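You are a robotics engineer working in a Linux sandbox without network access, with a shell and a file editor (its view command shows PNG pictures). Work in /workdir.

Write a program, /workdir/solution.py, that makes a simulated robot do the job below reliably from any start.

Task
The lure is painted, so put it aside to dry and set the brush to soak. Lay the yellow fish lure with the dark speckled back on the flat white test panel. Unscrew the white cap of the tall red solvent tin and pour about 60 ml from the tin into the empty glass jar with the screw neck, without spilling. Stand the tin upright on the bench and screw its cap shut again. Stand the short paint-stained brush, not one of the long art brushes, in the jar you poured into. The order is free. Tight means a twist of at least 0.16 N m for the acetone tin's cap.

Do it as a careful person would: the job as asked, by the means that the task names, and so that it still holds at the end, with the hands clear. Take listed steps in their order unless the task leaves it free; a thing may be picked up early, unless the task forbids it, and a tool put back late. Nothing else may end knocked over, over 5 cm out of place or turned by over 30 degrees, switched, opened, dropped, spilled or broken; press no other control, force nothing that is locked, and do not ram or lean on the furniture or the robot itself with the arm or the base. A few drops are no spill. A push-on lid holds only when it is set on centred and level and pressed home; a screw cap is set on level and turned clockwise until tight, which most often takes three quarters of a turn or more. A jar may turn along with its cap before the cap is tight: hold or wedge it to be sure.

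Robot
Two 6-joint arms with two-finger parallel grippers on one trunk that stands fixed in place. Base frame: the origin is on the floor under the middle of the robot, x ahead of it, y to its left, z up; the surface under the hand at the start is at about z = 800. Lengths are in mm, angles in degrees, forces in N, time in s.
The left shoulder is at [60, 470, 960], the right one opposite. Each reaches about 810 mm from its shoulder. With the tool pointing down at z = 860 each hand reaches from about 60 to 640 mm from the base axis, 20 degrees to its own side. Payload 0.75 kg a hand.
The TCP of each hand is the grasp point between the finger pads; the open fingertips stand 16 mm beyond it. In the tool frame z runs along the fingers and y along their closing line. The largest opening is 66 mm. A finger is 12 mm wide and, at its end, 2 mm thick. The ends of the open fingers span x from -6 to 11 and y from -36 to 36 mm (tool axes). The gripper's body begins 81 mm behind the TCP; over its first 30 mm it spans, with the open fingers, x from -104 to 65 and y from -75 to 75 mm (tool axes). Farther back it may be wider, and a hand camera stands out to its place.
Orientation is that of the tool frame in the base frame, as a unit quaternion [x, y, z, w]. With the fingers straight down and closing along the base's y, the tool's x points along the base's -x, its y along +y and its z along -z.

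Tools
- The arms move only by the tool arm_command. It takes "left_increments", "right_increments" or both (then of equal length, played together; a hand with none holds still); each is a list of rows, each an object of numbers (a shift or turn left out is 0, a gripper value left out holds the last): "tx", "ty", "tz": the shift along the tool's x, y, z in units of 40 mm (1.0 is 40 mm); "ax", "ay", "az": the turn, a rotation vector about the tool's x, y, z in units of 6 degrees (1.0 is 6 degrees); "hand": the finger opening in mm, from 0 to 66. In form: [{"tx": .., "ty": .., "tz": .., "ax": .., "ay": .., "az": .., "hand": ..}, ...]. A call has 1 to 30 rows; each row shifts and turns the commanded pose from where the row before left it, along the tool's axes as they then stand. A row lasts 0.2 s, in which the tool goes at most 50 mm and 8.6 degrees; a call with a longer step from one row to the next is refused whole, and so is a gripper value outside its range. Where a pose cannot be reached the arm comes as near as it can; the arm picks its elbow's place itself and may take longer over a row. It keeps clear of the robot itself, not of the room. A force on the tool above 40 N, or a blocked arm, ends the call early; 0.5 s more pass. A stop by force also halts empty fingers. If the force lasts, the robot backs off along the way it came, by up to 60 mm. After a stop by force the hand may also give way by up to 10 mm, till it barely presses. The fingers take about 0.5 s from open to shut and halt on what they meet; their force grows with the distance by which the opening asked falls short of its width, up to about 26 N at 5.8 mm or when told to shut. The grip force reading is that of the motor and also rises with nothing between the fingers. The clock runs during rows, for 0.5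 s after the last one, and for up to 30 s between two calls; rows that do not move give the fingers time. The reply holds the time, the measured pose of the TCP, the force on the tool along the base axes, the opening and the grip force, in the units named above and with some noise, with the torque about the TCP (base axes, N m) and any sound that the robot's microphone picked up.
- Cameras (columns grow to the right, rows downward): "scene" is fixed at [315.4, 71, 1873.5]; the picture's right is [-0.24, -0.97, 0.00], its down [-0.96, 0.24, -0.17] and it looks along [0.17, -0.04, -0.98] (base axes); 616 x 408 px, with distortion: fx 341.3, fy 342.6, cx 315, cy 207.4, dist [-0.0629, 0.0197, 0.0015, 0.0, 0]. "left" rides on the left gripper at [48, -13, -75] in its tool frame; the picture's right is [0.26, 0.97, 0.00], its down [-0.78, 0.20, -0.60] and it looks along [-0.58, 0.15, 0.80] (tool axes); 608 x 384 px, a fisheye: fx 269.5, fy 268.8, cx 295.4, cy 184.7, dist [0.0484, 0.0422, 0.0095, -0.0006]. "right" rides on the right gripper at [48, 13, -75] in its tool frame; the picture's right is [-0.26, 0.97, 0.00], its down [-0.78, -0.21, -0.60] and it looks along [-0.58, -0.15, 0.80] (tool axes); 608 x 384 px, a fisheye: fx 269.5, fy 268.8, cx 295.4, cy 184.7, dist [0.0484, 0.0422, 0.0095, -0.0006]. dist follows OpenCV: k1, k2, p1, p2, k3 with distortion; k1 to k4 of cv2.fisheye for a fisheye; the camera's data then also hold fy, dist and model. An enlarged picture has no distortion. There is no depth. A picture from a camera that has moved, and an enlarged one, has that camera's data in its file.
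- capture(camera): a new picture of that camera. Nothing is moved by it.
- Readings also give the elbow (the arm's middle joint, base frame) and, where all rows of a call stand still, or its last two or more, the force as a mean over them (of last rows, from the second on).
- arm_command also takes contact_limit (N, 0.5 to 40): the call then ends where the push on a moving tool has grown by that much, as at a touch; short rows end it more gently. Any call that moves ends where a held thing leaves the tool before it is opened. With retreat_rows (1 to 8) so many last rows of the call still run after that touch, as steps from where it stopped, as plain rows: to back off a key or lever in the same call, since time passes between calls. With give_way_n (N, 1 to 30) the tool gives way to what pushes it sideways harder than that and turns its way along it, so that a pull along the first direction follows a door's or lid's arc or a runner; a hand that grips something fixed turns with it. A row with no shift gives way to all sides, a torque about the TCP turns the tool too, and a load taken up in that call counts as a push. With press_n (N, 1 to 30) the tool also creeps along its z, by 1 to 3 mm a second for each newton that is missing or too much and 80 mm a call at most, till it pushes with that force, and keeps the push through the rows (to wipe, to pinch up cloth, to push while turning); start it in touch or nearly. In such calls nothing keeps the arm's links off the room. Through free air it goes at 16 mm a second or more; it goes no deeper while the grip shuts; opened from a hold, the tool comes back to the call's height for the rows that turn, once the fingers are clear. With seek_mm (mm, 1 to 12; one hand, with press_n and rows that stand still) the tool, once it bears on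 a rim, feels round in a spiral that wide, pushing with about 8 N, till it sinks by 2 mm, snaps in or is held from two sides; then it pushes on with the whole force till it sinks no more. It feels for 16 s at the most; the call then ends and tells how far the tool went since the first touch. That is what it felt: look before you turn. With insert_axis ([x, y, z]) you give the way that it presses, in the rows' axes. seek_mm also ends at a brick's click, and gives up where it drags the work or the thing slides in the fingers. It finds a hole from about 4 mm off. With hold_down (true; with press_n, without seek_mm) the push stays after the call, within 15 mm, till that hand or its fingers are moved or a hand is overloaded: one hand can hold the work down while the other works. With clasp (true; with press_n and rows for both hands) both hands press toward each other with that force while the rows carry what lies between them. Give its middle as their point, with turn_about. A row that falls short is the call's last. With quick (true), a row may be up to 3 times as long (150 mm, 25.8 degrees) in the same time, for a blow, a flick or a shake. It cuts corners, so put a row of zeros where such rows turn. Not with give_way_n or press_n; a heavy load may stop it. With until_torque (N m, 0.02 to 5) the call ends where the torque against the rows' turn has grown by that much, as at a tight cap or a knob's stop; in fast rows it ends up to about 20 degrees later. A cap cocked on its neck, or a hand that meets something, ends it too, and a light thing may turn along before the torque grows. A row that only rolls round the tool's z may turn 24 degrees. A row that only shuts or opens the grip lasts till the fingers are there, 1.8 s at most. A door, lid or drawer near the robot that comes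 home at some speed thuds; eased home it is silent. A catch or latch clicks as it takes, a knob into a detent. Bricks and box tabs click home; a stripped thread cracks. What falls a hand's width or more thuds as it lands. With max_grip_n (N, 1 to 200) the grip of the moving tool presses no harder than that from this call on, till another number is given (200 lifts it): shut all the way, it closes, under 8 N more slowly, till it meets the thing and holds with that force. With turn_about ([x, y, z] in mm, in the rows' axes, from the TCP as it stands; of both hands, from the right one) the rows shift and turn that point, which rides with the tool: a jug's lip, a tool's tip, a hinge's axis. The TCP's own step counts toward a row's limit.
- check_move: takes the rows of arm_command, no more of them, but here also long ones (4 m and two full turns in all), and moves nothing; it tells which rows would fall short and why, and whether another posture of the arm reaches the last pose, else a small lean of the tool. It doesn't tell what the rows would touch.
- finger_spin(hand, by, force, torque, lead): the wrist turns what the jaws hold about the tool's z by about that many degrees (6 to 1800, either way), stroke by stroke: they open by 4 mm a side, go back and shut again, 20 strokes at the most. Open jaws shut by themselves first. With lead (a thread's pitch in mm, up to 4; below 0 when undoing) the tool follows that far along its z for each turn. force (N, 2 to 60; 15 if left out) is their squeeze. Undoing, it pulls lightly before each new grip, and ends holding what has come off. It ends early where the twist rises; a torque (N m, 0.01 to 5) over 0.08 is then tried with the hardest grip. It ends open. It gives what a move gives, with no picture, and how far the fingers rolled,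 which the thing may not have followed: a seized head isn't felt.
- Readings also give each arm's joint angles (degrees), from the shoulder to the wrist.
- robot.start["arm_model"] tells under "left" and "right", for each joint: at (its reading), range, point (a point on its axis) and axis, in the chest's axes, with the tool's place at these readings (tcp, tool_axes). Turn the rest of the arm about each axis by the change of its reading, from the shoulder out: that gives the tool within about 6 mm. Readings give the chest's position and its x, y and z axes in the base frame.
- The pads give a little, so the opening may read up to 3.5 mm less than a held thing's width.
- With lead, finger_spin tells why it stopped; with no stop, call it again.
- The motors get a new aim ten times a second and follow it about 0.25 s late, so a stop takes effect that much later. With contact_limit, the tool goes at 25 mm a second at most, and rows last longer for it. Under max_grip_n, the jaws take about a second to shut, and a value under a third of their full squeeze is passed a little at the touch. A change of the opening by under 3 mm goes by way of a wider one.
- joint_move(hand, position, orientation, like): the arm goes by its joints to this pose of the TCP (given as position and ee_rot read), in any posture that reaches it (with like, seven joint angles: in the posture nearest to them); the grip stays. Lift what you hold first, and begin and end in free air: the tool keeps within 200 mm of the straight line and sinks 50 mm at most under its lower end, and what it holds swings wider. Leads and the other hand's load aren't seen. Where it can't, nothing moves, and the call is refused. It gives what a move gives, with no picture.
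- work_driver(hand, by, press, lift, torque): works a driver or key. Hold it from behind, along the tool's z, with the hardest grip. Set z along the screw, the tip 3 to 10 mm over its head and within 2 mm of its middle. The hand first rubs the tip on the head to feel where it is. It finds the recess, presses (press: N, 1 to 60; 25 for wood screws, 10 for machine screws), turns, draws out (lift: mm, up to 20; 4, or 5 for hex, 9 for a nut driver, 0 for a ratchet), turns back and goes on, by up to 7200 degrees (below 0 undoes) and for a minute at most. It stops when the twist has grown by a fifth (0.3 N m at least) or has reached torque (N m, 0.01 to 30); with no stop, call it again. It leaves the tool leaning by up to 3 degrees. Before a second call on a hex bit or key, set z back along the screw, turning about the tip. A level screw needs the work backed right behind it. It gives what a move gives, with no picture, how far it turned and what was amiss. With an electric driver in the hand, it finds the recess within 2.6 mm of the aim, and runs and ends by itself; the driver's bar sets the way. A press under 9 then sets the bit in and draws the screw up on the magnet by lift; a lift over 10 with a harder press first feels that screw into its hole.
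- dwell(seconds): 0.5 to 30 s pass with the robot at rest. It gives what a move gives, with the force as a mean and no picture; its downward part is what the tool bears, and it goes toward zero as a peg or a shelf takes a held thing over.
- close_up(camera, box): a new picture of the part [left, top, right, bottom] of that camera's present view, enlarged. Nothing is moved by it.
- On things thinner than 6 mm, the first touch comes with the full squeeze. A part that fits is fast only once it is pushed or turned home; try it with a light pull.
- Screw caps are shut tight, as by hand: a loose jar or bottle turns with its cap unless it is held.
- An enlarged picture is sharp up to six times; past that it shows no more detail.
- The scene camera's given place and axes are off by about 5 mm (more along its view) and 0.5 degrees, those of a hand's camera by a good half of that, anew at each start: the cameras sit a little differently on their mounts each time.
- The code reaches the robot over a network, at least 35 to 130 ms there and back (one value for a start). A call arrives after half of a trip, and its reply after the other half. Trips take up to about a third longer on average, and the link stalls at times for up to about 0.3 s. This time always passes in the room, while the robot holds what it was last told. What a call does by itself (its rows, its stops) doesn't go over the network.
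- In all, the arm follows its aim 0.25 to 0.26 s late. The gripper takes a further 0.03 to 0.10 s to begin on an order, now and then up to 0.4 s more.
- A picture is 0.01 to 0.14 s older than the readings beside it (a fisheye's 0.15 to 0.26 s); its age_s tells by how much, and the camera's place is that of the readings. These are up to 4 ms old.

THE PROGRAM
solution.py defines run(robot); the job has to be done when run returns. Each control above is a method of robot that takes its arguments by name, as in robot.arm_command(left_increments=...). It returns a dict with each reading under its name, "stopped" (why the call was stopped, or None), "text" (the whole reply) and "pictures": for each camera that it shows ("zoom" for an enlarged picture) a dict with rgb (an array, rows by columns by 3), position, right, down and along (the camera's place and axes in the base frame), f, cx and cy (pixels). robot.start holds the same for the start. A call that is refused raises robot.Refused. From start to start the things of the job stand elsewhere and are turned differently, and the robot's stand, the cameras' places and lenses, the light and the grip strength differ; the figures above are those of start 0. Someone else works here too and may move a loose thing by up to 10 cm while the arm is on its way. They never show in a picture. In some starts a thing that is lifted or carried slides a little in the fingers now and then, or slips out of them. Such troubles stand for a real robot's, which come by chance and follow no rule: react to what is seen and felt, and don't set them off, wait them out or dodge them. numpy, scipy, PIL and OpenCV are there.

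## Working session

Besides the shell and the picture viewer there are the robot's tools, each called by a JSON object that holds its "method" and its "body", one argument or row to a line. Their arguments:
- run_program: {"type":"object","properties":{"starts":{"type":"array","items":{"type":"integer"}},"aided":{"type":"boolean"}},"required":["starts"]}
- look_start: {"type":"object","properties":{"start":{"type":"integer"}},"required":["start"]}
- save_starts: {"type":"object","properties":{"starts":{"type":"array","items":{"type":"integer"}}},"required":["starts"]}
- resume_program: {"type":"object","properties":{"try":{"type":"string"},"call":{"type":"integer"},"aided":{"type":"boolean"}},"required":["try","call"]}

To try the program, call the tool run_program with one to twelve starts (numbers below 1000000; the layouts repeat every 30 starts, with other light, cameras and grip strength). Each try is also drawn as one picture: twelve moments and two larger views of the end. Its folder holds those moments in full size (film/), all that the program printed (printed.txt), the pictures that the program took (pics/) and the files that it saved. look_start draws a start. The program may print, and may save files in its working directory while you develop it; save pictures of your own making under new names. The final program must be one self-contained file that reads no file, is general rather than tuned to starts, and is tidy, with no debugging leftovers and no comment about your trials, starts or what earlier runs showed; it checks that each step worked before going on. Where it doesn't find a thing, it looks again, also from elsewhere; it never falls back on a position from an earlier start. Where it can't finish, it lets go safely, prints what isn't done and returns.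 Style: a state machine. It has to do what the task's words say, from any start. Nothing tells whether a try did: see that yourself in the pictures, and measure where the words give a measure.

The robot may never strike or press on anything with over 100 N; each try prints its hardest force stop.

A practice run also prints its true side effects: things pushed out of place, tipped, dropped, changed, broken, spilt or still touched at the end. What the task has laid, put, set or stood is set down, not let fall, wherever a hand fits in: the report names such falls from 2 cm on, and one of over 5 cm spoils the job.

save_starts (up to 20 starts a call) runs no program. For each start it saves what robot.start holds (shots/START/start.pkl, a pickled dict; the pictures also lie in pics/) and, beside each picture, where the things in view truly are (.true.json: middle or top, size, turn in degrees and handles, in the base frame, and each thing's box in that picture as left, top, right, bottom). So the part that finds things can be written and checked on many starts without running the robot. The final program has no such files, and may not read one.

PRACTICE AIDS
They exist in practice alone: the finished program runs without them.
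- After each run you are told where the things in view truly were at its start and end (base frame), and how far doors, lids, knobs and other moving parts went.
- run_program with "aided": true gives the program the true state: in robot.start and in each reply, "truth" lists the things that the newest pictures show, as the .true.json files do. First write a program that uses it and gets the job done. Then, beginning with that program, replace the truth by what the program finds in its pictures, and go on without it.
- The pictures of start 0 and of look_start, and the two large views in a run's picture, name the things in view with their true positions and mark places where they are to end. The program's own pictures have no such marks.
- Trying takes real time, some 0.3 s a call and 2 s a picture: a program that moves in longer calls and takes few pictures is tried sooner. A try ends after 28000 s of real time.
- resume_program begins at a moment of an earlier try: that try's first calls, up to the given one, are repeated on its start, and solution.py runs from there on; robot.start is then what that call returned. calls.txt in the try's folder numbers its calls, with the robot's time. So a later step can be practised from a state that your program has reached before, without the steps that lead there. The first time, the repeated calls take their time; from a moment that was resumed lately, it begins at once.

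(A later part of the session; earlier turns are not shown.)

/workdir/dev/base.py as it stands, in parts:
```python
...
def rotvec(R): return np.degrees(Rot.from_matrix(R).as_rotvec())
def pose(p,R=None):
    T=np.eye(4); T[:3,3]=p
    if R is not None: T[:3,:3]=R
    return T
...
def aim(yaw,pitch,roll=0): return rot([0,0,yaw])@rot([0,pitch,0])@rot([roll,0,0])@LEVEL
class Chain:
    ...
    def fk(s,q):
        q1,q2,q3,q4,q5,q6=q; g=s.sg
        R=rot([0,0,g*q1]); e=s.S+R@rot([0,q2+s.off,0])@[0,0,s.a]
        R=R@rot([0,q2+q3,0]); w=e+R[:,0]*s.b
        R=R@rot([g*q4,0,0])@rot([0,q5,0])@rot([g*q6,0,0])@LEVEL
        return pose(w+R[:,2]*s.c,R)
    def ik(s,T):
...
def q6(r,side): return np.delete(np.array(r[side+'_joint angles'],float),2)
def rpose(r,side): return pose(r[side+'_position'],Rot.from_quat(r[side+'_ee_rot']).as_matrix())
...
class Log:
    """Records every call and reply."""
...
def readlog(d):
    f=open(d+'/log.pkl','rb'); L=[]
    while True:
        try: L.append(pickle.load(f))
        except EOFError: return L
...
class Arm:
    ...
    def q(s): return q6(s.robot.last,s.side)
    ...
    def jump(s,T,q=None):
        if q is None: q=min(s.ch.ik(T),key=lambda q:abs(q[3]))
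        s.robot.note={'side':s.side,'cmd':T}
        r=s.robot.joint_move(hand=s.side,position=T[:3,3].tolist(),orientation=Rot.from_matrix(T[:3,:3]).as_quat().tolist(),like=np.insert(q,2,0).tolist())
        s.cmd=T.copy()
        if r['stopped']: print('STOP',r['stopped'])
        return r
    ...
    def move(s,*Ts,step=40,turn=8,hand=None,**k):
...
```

```bash
cd /workdir; cat > dev/fric.py <<'E'
import sys; sys.path.insert(0,'/workdir/dev')
from base import *
np.set_printoptions(precision=2,suppress=True,linewidth=220)
def jac(c,q):
    T=c.fk(q); J=[]
    for i in range(6):
        U=c.fk(q+np.eye(6)[i]*.01); J.append(np.r_[(U[:3,3]-T[:3,3])/1000,np.radians(rotvec(U[:3,:3]@T[:3,:3].T))]/np.radians(.01))
    return np.array(J).T
if __name__=='__main__':
  E=[];Tq=[]
  for run in sys.argv[1:]:
    L=readlog(run); last=L[0][2]
    for n,k,r,note in L[1:]:
        if 't' in r:
            s=note['side']; c=Chain(s); q=q6(r,s); qc=min(c.ik(note['cmd']),key=lambda a:abs(a-q).sum())
            tau=jac(c,q).T@np.r_[r[s+'_contact_force'],r[s+'_moment']]
            if run==sys.argv[1]: print(s[0],'dq',(q-q6(last,s)).round(),'err',q-qc,'tau',tau)
            if abs(q[4])>20:E.append(q-qc);Tq.append(tau)
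            last=r
  E=np.array(E);Tq=np.array(Tq)
  for i in range(6): 
    p=np.polyfit(E[:,i],Tq[:,i],1); print(i,p,np.std(Tq[:,i]-np.polyval(p,E[:,i]))/p[0])
E
python3 dev/fric.py runs/004_start2 runs/004_start3 runs/004_start10
```

```text
l dq [-78. -35.  34.   0.   1. -78.] err [ 0.1   1.08 -0.33  0.2  -0.05 -0.  ] tau [ 0.09 -0.03 -4.04  0.29 -2.67  0.07]
r dq [-88. -54.  62.  -0.  -8. -88.] err [ 0.4   0.98 -0.13 -0.1   0.15  0.3 ] tau [ 0.06  0.02 -3.6  -0.02 -1.48  0.03]
l dq [ 61.  39. -23.  -0. -15.  28.] err [-0.11  0.06  1.01 -0.1   0.23 -0.2 ] tau [ 0.11  1.69  5.85 -0.04  3.71 -0.05]
l dq [  0.   0.  -0.   0.   0. -90.] err [-0.01  0.26  0.61 -0.1   0.23  0.3 ] tau [-0.24  1.58  4.73 -0.04  2.7   0.06]
l dq [  0.   0.  -0.   0.   0. -75.] err [-0.01  0.36  0.51 -0.1   0.23  0.4 ] tau [-0.43  1.26  4.61 -0.19  2.84  0.02]
l dq [  0.   0.   0.   0.  -0. 164.] err [-0.01  0.36  0.51  0.    0.03 -0.2 ] tau [-0.08  0.61  3.06  0.06  1.61 -0.03]
l dq [ 0.  0. -0.  0. -0. 90.] err [-0.01  0.46  0.41  0.   -0.07 -0.4 ] tau [ 0.11 -0.99 -1.08 -0.03  0.09 -0.04]
l dq [ 22.  -1.   4.  -0.  -1. -89.] err [-0.09  2.28 -0.35 -0.1   0.28  0.4 ] tau [-0.21 -0.24 -4.92 -0.13 -3.36  0.01]
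l dq [-46. -13.  15.   0.  -2.  -0.] err [ 0.32  1.76 -0.18  0.    0.32 -0.1 ] tau [-0.   -0.44 -5.08  0.14 -2.72 -0.01]
l dq [ 38.  14. -12.   0. -32.   0.] err [-0.32  0.08  1.18  0.1   0.34 -0.1 ] tau [ 0.    1.42  5.65 -0.05  3.65 -0.03]
l dq [   0.    0.   -1.    0.   -0. -170.] err [-0.12  0.38  0.48  0.2   0.24  0.1 ] tau [-0.14  0.73  3.95 -0.03  2.49  0.04]
l dq [  4.  -4.  15.   1. -44.  -2.] err [-0.21  2.14 -0.18  1.5   0.54 -1.9 ] tau [ 0.12  1.64 -3.65 -0.05 -1.49 -0.06]
l dq [ 0. -0.  0. -3. -0. 83.] err [-0.01  2.04  0.02 -1.1   0.14  0.8 ] tau [-0.65  1.25 -3.86  0.06 -1.79  0.09]
l dq [  0.  -0.   0.   2.   0. 178.] err [-0.01  1.94  0.12  1.    0.24 -0.8 ] tau [-0.43  2.54 -0.77  0.07 -0.74  0.09]
l dq [   7.    5.  -17.  -33.   50. -132.] err [-0.22  0.25  0.75  0.65  0.   -0.17] tau [-2.14  1.5   5.77  0.74  3.34  0.07]
l dq [-21.   0.  -0.  65.   0.  86.] err [ 0.18  0.45  0.25 -0.35  0.   -0.33] tau [ 0.11 -1.99 -2.69  0.49 -0.75 -0.08]
l dq [ -4.   0.  -2. -32.  29. -42.] err [ 0.19  0.66  0.81  0.2  -0.37  0.2 ] tau [0.37 1.85 4.93 0.3  2.31 0.05]
l dq [-60. -39.  23.  -0.  15. -28.] err [ 0.5   1.28 -0.33 -0.   -0.05  0.3 ] tau [ 0.18 -0.29 -4.17  0.27 -2.58 -0.  ]
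r dq [ 61.  39. -24.   0. -15.  28.] err [-0.31  0.06  0.81  0.2   0.23 -0.2 ] tau [ 0.11  1.19  4.96  0.04  3.29 -0.07]
r dq [ 0.  0. -0.  0.  0. 90.] err [-0.01  0.36  0.51  0.2   0.23 -0.3 ] tau [-0.12  0.95  3.87 -0.14  2.57  0.01]
r dq [ 0.  0. -0. -0. -0. 75.] err [-0.01  0.36  0.41  0.1   0.13 -0.5 ] tau [ 0.02 -0.04  1.42 -0.02  1.37 -0.01]
r dq [   0.    0.    0.   -0.   -0. -164.] err [-0.01  0.46  0.41  0.    0.03  0.3 ] tau [-0.04 -0.17  1.58  0.06  1.54  0.02]
r dq [  0.   0.   0.   0.  -0. -90.] err [-0.01  0.46  0.41  0.   -0.07  0.2 ] tau [-0.11 -1.16 -0.98  0.03  0.21  0.04]
r dq [22. -1.  4.  0. -0. 89.] err [-0.19  2.28 -0.35  0.1   0.48 -0.6 ] tau [-0.39 -0.36 -5.16 -0.22 -3.29 -0.03]
r dq [-46. -13.  15.  -0.  -2.   1.] err [ 0.22  1.76 -0.08 -0.1   0.32 -0.  ] tau [ 0.52  0.08 -4.34  0.25 -2.61 -0.01]
r dq [ 38.  14. -13.   0. -32.   0.] err [-0.22  0.18  0.88  0.2   0.34  0.  ] tau [-0.08  0.68  4.66  0.02  3.22  0.01]
r dq [  0.   0.  -0.  -0.  -0. 170.] err [-0.02  0.38  0.38  0.    0.14 -0.3 ] tau [-0.36  0.2   2.95 -0.16  1.86 -0.06]
r dq [  4.  -4.  15.  -1. -44.  -2.] err [-0.01  2.14 -0.08 -0.7   0.44 -1.8 ] tau [-2.29  1.62 -3.51 -0.64 -1.43 -0.52]
r dq [  0.   0.   0.   0.  -0. -77.] err [-0.01  2.14  0.12 -0.5   0.04  0.9 ] tau [-0.57  2.06 -1.65 -0.01 -0.93  0.02]
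r dq [   0.   -0.    0.    1.    0. -182.] err [-0.01  2.04  0.22  0.7   0.14 -0.8 ] tau [ 0.05  2.68 -0.87  0.03 -0.55  0.03]
r dq [-14.   5. -17.  32.  51. 133.] err [ 0.18  0.25  0.65 -0.25  0.1  -0.43] tau [ 2.12  0.85  4.72 -0.53  2.89 -0.07]
r dq [ 21.   0.   0. -65.  -0. -86.] err [-0.22  0.25  0.65  0.55  0.    0.03] tau [-2.    0.64  4.76  0.57  2.97  0.09]
r dq [-25.   0.  -3.  32.  28.  43.] err [ 0.19  0.76  0.91 -0.2  -0.57 -0.3 ] tau [ 0.24  1.89  3.45  0.03  1.23 -0.02]
r dq [-61. -39.  24.   0.  15. -27.] err [ 0.4   0.98 -0.03 -0.2  -0.25  0.2 ] tau [ 0.22  0.14 -3.33  0.23 -2.28  0.05]
0 [ 1.5  -0.04] 0.3975821666788928
1 [-0.43  0.66] -1.6917400015289044
2 [ 8.51 -2.12] 0.163466972846467
3 [0.66 0.03] 0.34667920192323687
4 [-0.27  0.77] -8.358911160223647
5 [0.1 0. ] 0.4039660971078212
```

```bash
cd /workdir; cat > solution.py <<'E'
import sys; sys.path.insert(0,'/workdir/dev')
from base import *
def run(robot):
    robot=Log(robot); L,R=Arm(robot,'left'),Arm(robot,'right'); t0=time.time()
    pl,pr=pose([230,560,1110],aim(0,90)),pose([230,-560,1110],aim(0,90))
    L.jump(pl); R.jump(pr)
    for A,Q in ((R,[(20,-25,110,0,90,0),(20,5,85,0,88,0),(20,25,50,0,100,0),(30,10,115,0,-35,0),(30,35,80,0,-30,0),(20,-15,130,0,-30,60),(20,10,90,80,60,0),(20,20,70,-60,70,0)]),(L,[(20,-10,100,0,90,0),(20,25,50,0,100,0),(20,10,90,80,60,0)])):
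        for n,q in enumerate(Q):
            q=np.array(q,float); d=np.array([4,4,-4,4,4,4])
            A.jump(A.ch.fk(q+d),q+d)
            A.move(A.ch.fk(q)); 
            if n==1:
                for t in (1,2,4):
                    robot.note={'side':A.side,'cmd':A.cmd}; robot.dwell(seconds=t)
            A.move(A.ch.fk(q-d)); A.move(A.ch.fk(q),step=8,turn=1.5)
            if n==2:
                for t in range(1,9): A.move(A.ch.fk(q-np.array([.15,.4,.25,.1,.1,.1])*t))
                for t in (1,2,4):
                    robot.note={'side':A.side,'cmd':A.cmd}; robot.dwell(seconds=t)
        A.jump(pl if A is L else pr)
    print('wall',time.time()-t0)
E
cat > dev/fric2.py <<'E'
import sys; sys.path.insert(0,'/workdir/dev')
from base import *
np.set_printoptions(precision=2,suppress=True,linewidth=220)
for run in sys.argv[1:]:
    L=readlog(run); last=L[0][2]
    for n,k,r,note in L[1:]:
        if 't' in r:
            s=note['side']; c=Chain(s); q=q6(r,s); q=min(c.ik(rpose(r,s)),key=lambda a:abs(a-q).sum()); qc=min(c.ik(note['cmd']),key=lambda a:abs(a-q).sum())
            print(s[0],n[:3],qc.round(1).tolist(),'err',q-qc,r[s+'_contact_force'])
E
```

```text
(no output)
```

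{"method": "run_program", "body": {
  "starts": [4,5],
  "aided": true
}}

```text
start 4: the program ran to its end; ended at 122 s after 76 calls; force stops 0; side effects: none; picture: runs/005_start4/film.png
truly, at the start (base frame, mm): yellow zander lure middle [267.0, 132.0, 810.0], turned -78.0 degrees; white test panel middle [475.0, 116.0, 802.0], turned 80.0 degrees; acetone tin middle [410.0, -51.0, 886.0], turned -138.0 degrees; waste paint jar middle [452.0, -228.0, 850.0], turned 131.0 degrees; painting bench top top [695.0, 250.0, 800.0], turned -90.0 degrees; stained paint brush middle [314.0, -206.0, 803.0], turned 156.0 degrees; acetone tin's cap middle [410.0, -51.0, 965.0], turned -138.0 degrees; plastic mixing cup middle [535.0, 15.0, 821.0], turned -90.0 degrees; china pot of red paint middle [540.0, -90.0, 815.0], turned -90.0 degrees; plastic mixing cup middle [580.0, 70.0, 821.0], turned -90.0 degrees; plastic mixing cup middle [600.0, -10.0, 821.0], turned -90.0 degrees
truly, at the end (base frame, mm): yellow zander lure middle [267.0, 132.0, 810.0], turned -78.0 degrees; white test panel middle [475.0, 116.0, 802.0], turned 80.0 degrees; acetone tin middle [410.0, -51.0, 886.0], turned -138.0 degrees; waste paint jar middle [452.0, -228.0, 850.0], turned 131.0 degrees; painting bench top top [695.0, 250.0, 800.0], turned -90.0 degrees; stained paint brush middle [314.0, -206.0, 803.0], turned 156.0 degrees; sponge middle [550.0, -440.0, 816.0]
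truly, parts that move: pressure regulator knob turns from 0 (shut) to 300 (open) degrees: 120 at the start, 120 to 120 on the way, 120 at the end; compressor's power switch turns from -12 (shut) to 12 (open) degrees: 12 at the start, 12 to 12 on the way, 12 at the end; tank's drain cock turns from 0 (shut) to 90 (open) degrees: -0 at the start, -0 to -0 on the way, -0 at the end
wall 136.7818660736084

start 5: the program ran to its end; ended at 124 s after 76 calls; force stops 0; side effects: none; picture: runs/005_start5/film.png
truly, at the start (base frame, mm): yellow zander lure middle [362.0, 143.0, 810.0], turned -151.0 degrees; white test panel middle [624.0, 169.0, 803.0], turned -17.0 degrees; acetone tin middle [428.0, -72.0, 886.0], turned 71.0 degrees; waste paint jar middle [501.0, -291.0, 850.0], turned -34.0 degrees; painting bench top top [695.0, 250.0, 800.0], turned -90.0 degrees; stained paint brush middle [267.0, -311.0, 803.0], turned 58.0 degrees; acetone tin's cap middle [428.0, -72.0, 965.0], turned 71.0 degrees; china pot of red paint middle [540.0, -90.0, 815.0], turned -90.0 degrees; plastic mixing cup middle [535.0, 15.0, 821.0], turned -90.0 degrees; plastic mixing cup middle [580.0, 70.0, 821.0], turned -90.0 degrees; plastic mixing cup middle [600.0, -10.0, 821.0], turned -90.0 degrees; clean stirring stick middle [625.0, -130.0, 801.0], turned -94.0 degrees
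truly, at the end (base frame, mm): yellow zander lure middle [362.0, 143.0, 810.0], turned -151.0 degrees; white test panel middle [624.0, 169.0, 803.0], turned -17.0 degrees; acetone tin middle [428.0, -72.0, 886.0], turned 71.0 degrees; waste paint jar middle [501.0, -291.0, 850.0], turned -34.0 degrees; painting bench top top [695.0, 250.0, 800.0], turned -90.0 degrees; stained paint brush middle [267.0, -311.0, 803.0], turned 58.0 degrees; sponge middle [550.0, -440.0, 816.0]
truly, parts that move: pressure regulator knob turns from 0 (shut) to 300 (open) degrees: 120 at the start, 120 to 120 on the way, 120 at the end; compressor's power switch turns from -12 (shut) to 12 (open) degrees: 12 at the start, 12 to 12 on the way, 12 at the end; tank's drain cock turns from 0 (shut) to 90 (open) degrees: -0 at the start, -0 to -0 on the way, -0 at the end
wall 141.12061309814453
```

```bash
cd /workdir; python3 dev/fric2.py runs/005_start4;  python3 dev/fric2.py runs/005_start5 | sed -n '7,18p'
```

```text
l joi [-27.9, -30.6, 108.8, 0.0, 101.7, -27.9] err [ 0.15  1.02 -0.13  0.14  0.08  0.06] [10.3, 3.4, 8.7]
r joi [-27.9, -30.6, 108.8, 0.0, 101.7, -27.9] err [ 0.17  0.93 -0.07  0.2  -0.24  0.32] [9.8, -3.7, 6.6]
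r joi [24.0, -21.0, 106.0, 4.0, 94.0, 4.0] err [-0.2   0.08  0.71 -0.29  0.37 -0.2 ] [-8.5, -5.7, -8.0]
r arm [20.0, -25.0, 110.0, 0.0, 90.0, -0.0] err [ 0.2   1.29 -0.36  0.28  0.42  0.04] [10.5, 5.5, 8.1]
r arm [16.0, -29.0, 114.0, -4.0, 86.0, -4.0] err [ 0.38  1.06 -0.38  0.26  0.66  0.37] [8.9, 3.7, 8.1]
r arm [20.0, -25.0, 110.0, 0.0, 90.0, -0.0] err [ 0.29 -0.25  0.93 -0.46 -0.14  0.33] [-9.5, -4.6, -10.4]
r joi [24.0, 9.0, 81.0, 4.0, 92.0, 4.0] err [-0.14 -0.01  1.06 -0.25 -0.32 -0.06] [-15.9, -7.7, -9.7]
r arm [20.0, 5.0, 85.0, 0.0, 88.0, -0.0] err [ 0.03  2.09 -0.32  0.13  0.32 -0.12] [16.5, 6.6, 6.5]
r dwe [20.0, 5.0, 85.0, 0.0, 88.0, -0.0] err [ 0.04  1.98 -0.11 -0.    0.13 -0.11] [17.0, 6.3, 5.5]
r dwe [20.0, 5.0, 85.0, 0.0, 88.0, -0.0] err [ 0.    1.98 -0.12  0.02  0.25 -0.15] [12.9, 6.1, 3.9]
r dwe [20.0, 5.0, 85.0, 0.0, 88.0, -0.0] err [-0.05  1.85 -0.   -0.    0.15 -0.09] [11.6, 5.3, 2.3]
r arm [16.0, 1.0, 89.0, -4.0, 84.0, -4.0] err [ 0.04  1.96  0.09  0.36  0.06 -0.12] [16.7, 5.4, 6.8]
r arm [20.0, 5.0, 85.0, 0.0, 88.0, -0.0] err [-0.35  0.17  0.7  -0.1  -0.14 -0.38] [-14.8, -6.5, -9.0]
r joi [24.0, 29.0, 46.0, 4.0, 104.0, 4.0] err [-0.11  0.11  1.19 -0.4  -0.46 -0.12] [-24.0, -11.8, -13.9]
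r arm [20.0, 25.0, 50.0, 0.0, 100.0, 0.0] err [ 0.32  1.94  0.81  0.02 -0.2   0.4 ] [26.0, 10.4, 12.0]
r arm [16.0, 21.0, 54.0, -4.0, 96.0, -4.0] err [0.37 2.19 0.21 0.12 0.1  0.25] [25.3, 8.3, 11.5]
r arm [20.0, 25.0, 50.0, 0.0, 100.0, 0.0] err [-0.17  0.19  0.97 -0.12 -0.21 -0.25] [-23.2, -9.4, -14.1]
r arm [19.9, 24.6, 49.7, -0.1, 99.9, -0.1] err [ 0.02  0.74  0.67 -0.07  0.06 -0.01] [-14.0, -5.5, -7.7]
r arm [19.7, 24.2, 49.5, -0.2, 99.8, -0.2] err [ 0.17  1.08  0.67 -0.16  0.04  0.05] [-17.9, -6.0, -12.3]
r arm [19.5, 23.8, 49.2, -0.3, 99.7, -0.3] err [ 0.33  1.48  0.87 -0.08  0.08  0.16] [-9.7, -2.6, -8.7]
r arm [19.4, 23.4, 49.0, -0.4, 99.6, -0.4] err [0.25 1.97 0.62 0.07 0.11 0.04] [6.5, 4.0, -0.5]
r arm [19.2, 23.0, 48.7, -0.5, 99.5, -0.5] err [ 0.2   2.29  0.96  0.15 -0.02  0.05] [-4.8, -1.1, -9.6]
r arm [19.1, 22.6, 48.5, -0.6, 99.4, -0.6] err [ 0.09  2.36  1.04  0.08  0.14 -0.04] [-0.3, 0.9, -7.0]
r arm [19.0, 22.2, 48.3, -0.7, 99.3, -0.7] err [0.15 2.44 0.94 0.17 0.1  0.08] [-0.1, 1.8, -7.6]
r arm [18.8, 21.8, 48.0, -0.8, 99.2, -0.8] err [ 0.13  2.85  0.03  0.16  0.55 -0.05] [-2.7, 0.3, -8.9]
r dwe [18.8, 21.8, 48.0, -0.8, 99.2, -0.8] err [ 0.12  2.42  0.33 -0.03  0.25  0.01] [15.5, 5.0, 4.4]
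r dwe [18.8, 21.8, 48.0, -0.8, 99.2, -0.8] err [ 0.09  2.41  0.2  -0.05  0.28 -0.02] [13.9, 6.0, 4.6]
r dwe [18.8, 21.8, 48.0, -0.8, 99.2, -0.8] err [ 0.1   2.22  0.36 -0.1   0.09  0.1 ] [13.2, 5.0, 3.6]
r joi [34.0, 14.0, 111.0, 4.0, -31.0, 4.0] err [-0.26  2.32 -0.09 -0.23  0.3   0.17] [14.7, 9.8, -3.7]
r arm [30.0, 10.0, 115.0, -0.0, -35.0, 0.0] err [ 0.41  2.35 -0.19  0.69  0.12 -0.61] [13.6, 9.8, -4.8]
r arm [26.0, 6.0, 119.0, -4.0, -39.0, -4.0] err [ 0.47  2.1  -0.33  0.5   0.8  -0.25] [15.1, 8.3, -3.0]
r arm [30.0, 10.0, 115.0, -0.0, -35.0, 0.0] err [-0.24  0.23  0.81  0.03  0.12 -0.31] [-12.5, -7.6, -0.2]
r joi [34.0, 39.0, 76.0, 4.0, -26.0, 4.0] err [-0.18  0.32  1.02 -0.29 -0.01  0.13] [-18.2, -13.3, 1.4]
r arm [30.0, 35.0, 80.0, 0.0, -30.0, 0.0] err [ 0.12  3.03 -0.57  0.27  0.77  0.13] [19.7, 11.4, -3.5]
r arm [26.0, 31.0, 84.0, -4.0, -34.0, -4.0] err [ 0.17  2.84 -0.15  0.06  0.33  0.41] [20.3, 10.4, -4.1]
r arm [30.0, 35.0, 80.0, 0.0, -30.0, 0.0] err [-0.07  0.26  1.1   0.33 -0.   -0.51] [-18.1, -11.9, 0.8]
r joi [24.0, -11.0, 126.0, 4.0, -26.0, 64.0] err [ 0.33  1.83 -0.28  0.8  -0.02 -1.09] [13.3, 6.5, -1.1]
r arm [20.0, -15.0, 130.0, 0.0, -30.0, 60.0] err [ 0.06  1.87 -0.62 -0.25  0.66  0.55] [13.5, 6.2, 1.9]
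r arm [16.0, -19.0, 134.0, -4.0, -34.0, 56.0] err [ 0.03  1.62 -0.23 -0.41  0.33  0.6 ] [12.9, 5.8, 1.6]
r arm [20.0, -15.0, 130.0, 0.0, -30.0, 60.0] err [-0.15 -0.06  1.1   0.08 -0.21 -0.42] [-10.8, -6.2, -4.8]
r joi [24.0, 14.0, 86.0, 84.0, 64.0, 4.0] err [ 0.22  0.14  0.98 -0.7  -0.49  0.47] [-16.0, -6.3, -4.6]
r arm [20.0, 10.0, 90.0, 80.0, 60.0, -0.0] err [ 0.23  2.36 -0.26 -0.3   0.12  0.32] [17.8, 6.4, 1.6]
r arm [16.0, 6.0, 94.0, 76.0, 56.0, -4.0] err [ 0.13  2.03  0.08  0.08  0.18 -0.08] [17.1, 4.9, 3.2]
r arm [20.0, 10.0, 90.0, 80.0, 60.0, -0.0] err [-0.08  0.02  1.11 -0.53 -0.52  0.04] [-16.0, -6.9, -5.0]
r joi [24.0, 24.0, 66.0, -56.0, 74.0, 4.0] err [-0.18  0.3   0.9   0.51 -0.13 -0.38] [-19.3, -10.9, -7.6]
r arm [20.0, 20.0, 70.0, -60.0, 70.0, -0.0] err [ 0.16  2.85 -0.58  0.74  0.44  0.09] [21.2, 9.4, 5.5]
r arm [16.0, 16.0, 74.0, -64.0, 66.0, -4.0] err [ 0.17  2.51 -0.03  0.4   0.21  0.31] [19.9, 7.2, 3.8]
r arm [20.0, 20.0, 70.0, -60.0, 70.0, -0.0] err [-0.27  0.24  0.92  0.24 -0.16 -0.5 ] [-19.3, -9.0, -7.8]
r joi [-27.9, -30.6, 108.8, 0.0, 101.7, -27.9] err [ 0.4   1.   -0.23 -0.43 -0.21  0.43] [9.3, -2.6, 7.5]
l joi [24.0, -6.0, 96.0, 4.0, 94.0, 4.0] err [-0.26 -0.23  0.95 -0.23  0.03 -0.12] [-11.9, 6.1, -5.5]
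l arm [20.0, -10.0, 100.0, -0.0, 90.0, 0.0] err [ 0.12  1.83 -0.23  0.23  0.34  0.08] [14.2, -4.9, 5.7]
l arm [16.0, -14.0, 104.0, -4.0, 86.0, -4.0] err [ 0.28  1.77 -0.14  0.33  0.46  0.28] [13.1, -4.1, 7.0]
l arm [20.0, -10.0, 100.0, -0.0, 90.0, 0.0] err [-0.09  0.07  0.73 -0.22 -0.05 -0.24] [-11.1, 4.8, -7.0]
l joi [24.0, 29.0, 46.0, 4.0, 104.0, 4.0] err [-0.15  0.42  0.45 -0.19  0.27 -0.09] [-22.8, 10.9, -12.4]
l arm [20.0, 25.0, 50.0, 0.0, 100.0, 0.0] err [0.25 2.47 0.28 0.08 0.14 0.34] [26.8, -9.8, 11.3]
l dwe [20.0, 25.0, 50.0, 0.0, 100.0, 0.0] err [0.2  2.42 0.39 0.09 0.08 0.29] [22.2, -8.2, 8.1]
l dwe [20.0, 25.0, 50.0, 0.0, 100.0, 0.0] err [0.16 2.36 0.37 0.09 0.16 0.25] [18.6, -8.2, 5.9]
l dwe [20.0, 25.0, 50.0, 0.0, 100.0, 0.0] err [0.12 2.17 0.58 0.07 0.02 0.21] [15.2, -5.5, 3.6]
l arm [16.0, 21.0, 54.0, -4.0, 96.0, -4.0] err [ 0.17  2.19  0.49  0.26 -0.09  0.2 ] [25.1, -8.2, 10.2]
l arm [20.0, 25.0, 50.0, 0.0, 100.0, 0.0] err [-0.21  0.35  0.66 -0.21  0.08 -0.42] [-22.0, 9.2, -12.7]
l joi [24.0, 14.0, 86.0, 84.0, 64.0, 4.0] err [-0.19  2.46 -0.38 -0.96  0.39  0.15] [18.4, -6.2, 2.0]
l arm [20.0, 10.0, 90.0, 80.0, 60.0, -0.0] err [ 0.2   2.62 -0.52 -0.18  0.61  0.62] [17.7, -5.5, 2.3]
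l arm [16.0, 6.0, 94.0, 76.0, 56.0, -4.0] err [ 0.38  2.34 -0.13  0.06  0.15  0.38] [18.2, -5.5, 2.4]
l arm [20.0, 10.0, 90.0, 80.0, 60.0, -0.0] err [-0.3   0.29  0.67 -0.64  0.09 -0.11] [-15.5, 4.8, -4.5]
l arm [19.8, 9.6, 89.8, 79.9, 59.9, -0.1] err [-0.14  0.79  0.57 -0.59  0.4   0.21] [-11.1, 5.2, -4.9]
l arm [19.7, 9.2, 89.5, 79.8, 59.8, -0.2] err [ 0.02  1.14  0.8  -0.6   0.16  0.31] [-7.7, 3.2, -5.8]
l arm [19.6, 8.8, 89.2, 79.7, 59.7, -0.3] err [ 0.12  1.48  0.99 -0.42 -0.02  0.19] [-4.2, 1.0, -5.9]
l arm [19.4, 8.4, 89.0, 79.6, 59.6, -0.4] err [ 0.06  1.89  0.7  -0.4   0.17  0.28] [4.5, -0.7, -4.5]
l arm [19.3, 8.0, 88.8, 79.5, 59.5, -0.5] err [ 0.07  2.19  0.89 -0.26 -0.02  0.11] [4.3, -1.9, -4.2]
l arm [19.1, 7.6, 88.5, 79.4, 59.4, -0.6] err [ 0.05  2.46  0.75 -0.22  0.13  0.2 ] [0.0, -1.6, -7.8]
l arm [18.9, 7.2, 88.3, 79.3, 59.3, -0.7] err [ 0.17  2.3   0.83 -0.34  0.06  0.17] [4.6, -1.3, -5.1]
l arm [18.8, 6.8, 88.0, 79.2, 59.2, -0.8] err [ 0.19  2.33  0.76 -0.49  0.17  0.33] [3.0, -0.9, -6.4]
l dwe [18.8, 6.8, 88.0, 79.2, 59.2, -0.8] err [ 0.24  2.17  0.79 -0.4  -0.12  0.04] [8.1, -2.7, -3.4]
l dwe [18.8, 6.8, 88.0, 79.2, 59.2, -0.8] err [ 0.23  2.12  0.67 -0.51 -0.08  0.24] [7.3, -2.4, -2.3]
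l dwe [18.8, 6.8, 88.0, 79.2, 59.2, -0.8] err [ 0.19  1.97  0.65 -0.4  -0.18  0.2 ] [9.0, -2.7, -1.9]
l joi [-27.9, -30.6, 108.8, 0.0, 101.7, -27.9] err [-0.2   1.17 -0.1   0.5  -0.3  -0.1 ] [10.8, 4.3, 6.9]
r joi [24.0, 9.0, 81.0, 4.0, 92.0, 4.0] err [-0.11 -0.45  1.53 -0.31 -0.57 -0.04] [-14.8, -8.2, -6.8]
r arm [20.0, 5.0, 85.0, 0.0, 88.0, -0.0] err [ 0.5   2.39 -0.34 -0.03  0.43  0.35] [16.5, 7.5, 5.4]
r dwe [20.0, 5.0, 85.0, 0.0, 88.0, -0.0] err [ 0.38  2.25 -0.14 -0.03  0.36  0.23] [16.8, 7.2, 4.2]
r dwe [20.0, 5.0, 85.0, 0.0, 88.0, -0.0] err [ 0.35  2.19 -0.06 -0.03  0.34  0.32] [14.0, 5.4, 3.6]
r dwe [20.0, 5.0, 85.0, 0.0, 88.0, -0.0] err [ 0.3   2.1  -0.04 -0.03  0.41  0.26] [12.1, 5.2, 2.4]
r arm [16.0, 1.0, 89.0, -4.0, 84.0, -4.0] err [ 0.42  2.23 -0.15  0.11  0.2   0.5 ] [17.5, 5.8, 6.3]
r arm [20.0, 5.0, 85.0, 0.0, 88.0, -0.0] err [-0.29  0.18  0.53 -0.1   0.03 -0.32] [-15.2, -7.0, -8.0]
r joi [24.0, 29.0, 46.0, 4.0, 104.0, 4.0] err [-0.32 -0.18  1.6   0.03 -0.79 -0.02] [-24.1, -10.4, -13.7]
r arm [20.0, 25.0, 50.0, 0.0, 100.0, 0.0] err [ 0.11  2.58 -0.03  0.11  0.46  0.21] [28.1, 10.4, 11.1]
r arm [16.0, 21.0, 54.0, -4.0, 96.0, -4.0] err [ 0.41  2.61 -0.16 -0.09  0.54  0.58] [26.9, 8.4, 11.9]
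r arm [20.0, 25.0, 50.0, 0.0, 100.0, 0.0] err [-0.09 -0.05  1.16 -0.17 -0.39  0.05] [-22.8, -9.5, -13.6]
r arm [19.9, 24.6, 49.7, -0.1, 99.9, -0.1] err [ 0.1   0.29  1.4   0.02 -0.34  0.2 ] [0.7, 0.7, 2.5]
```

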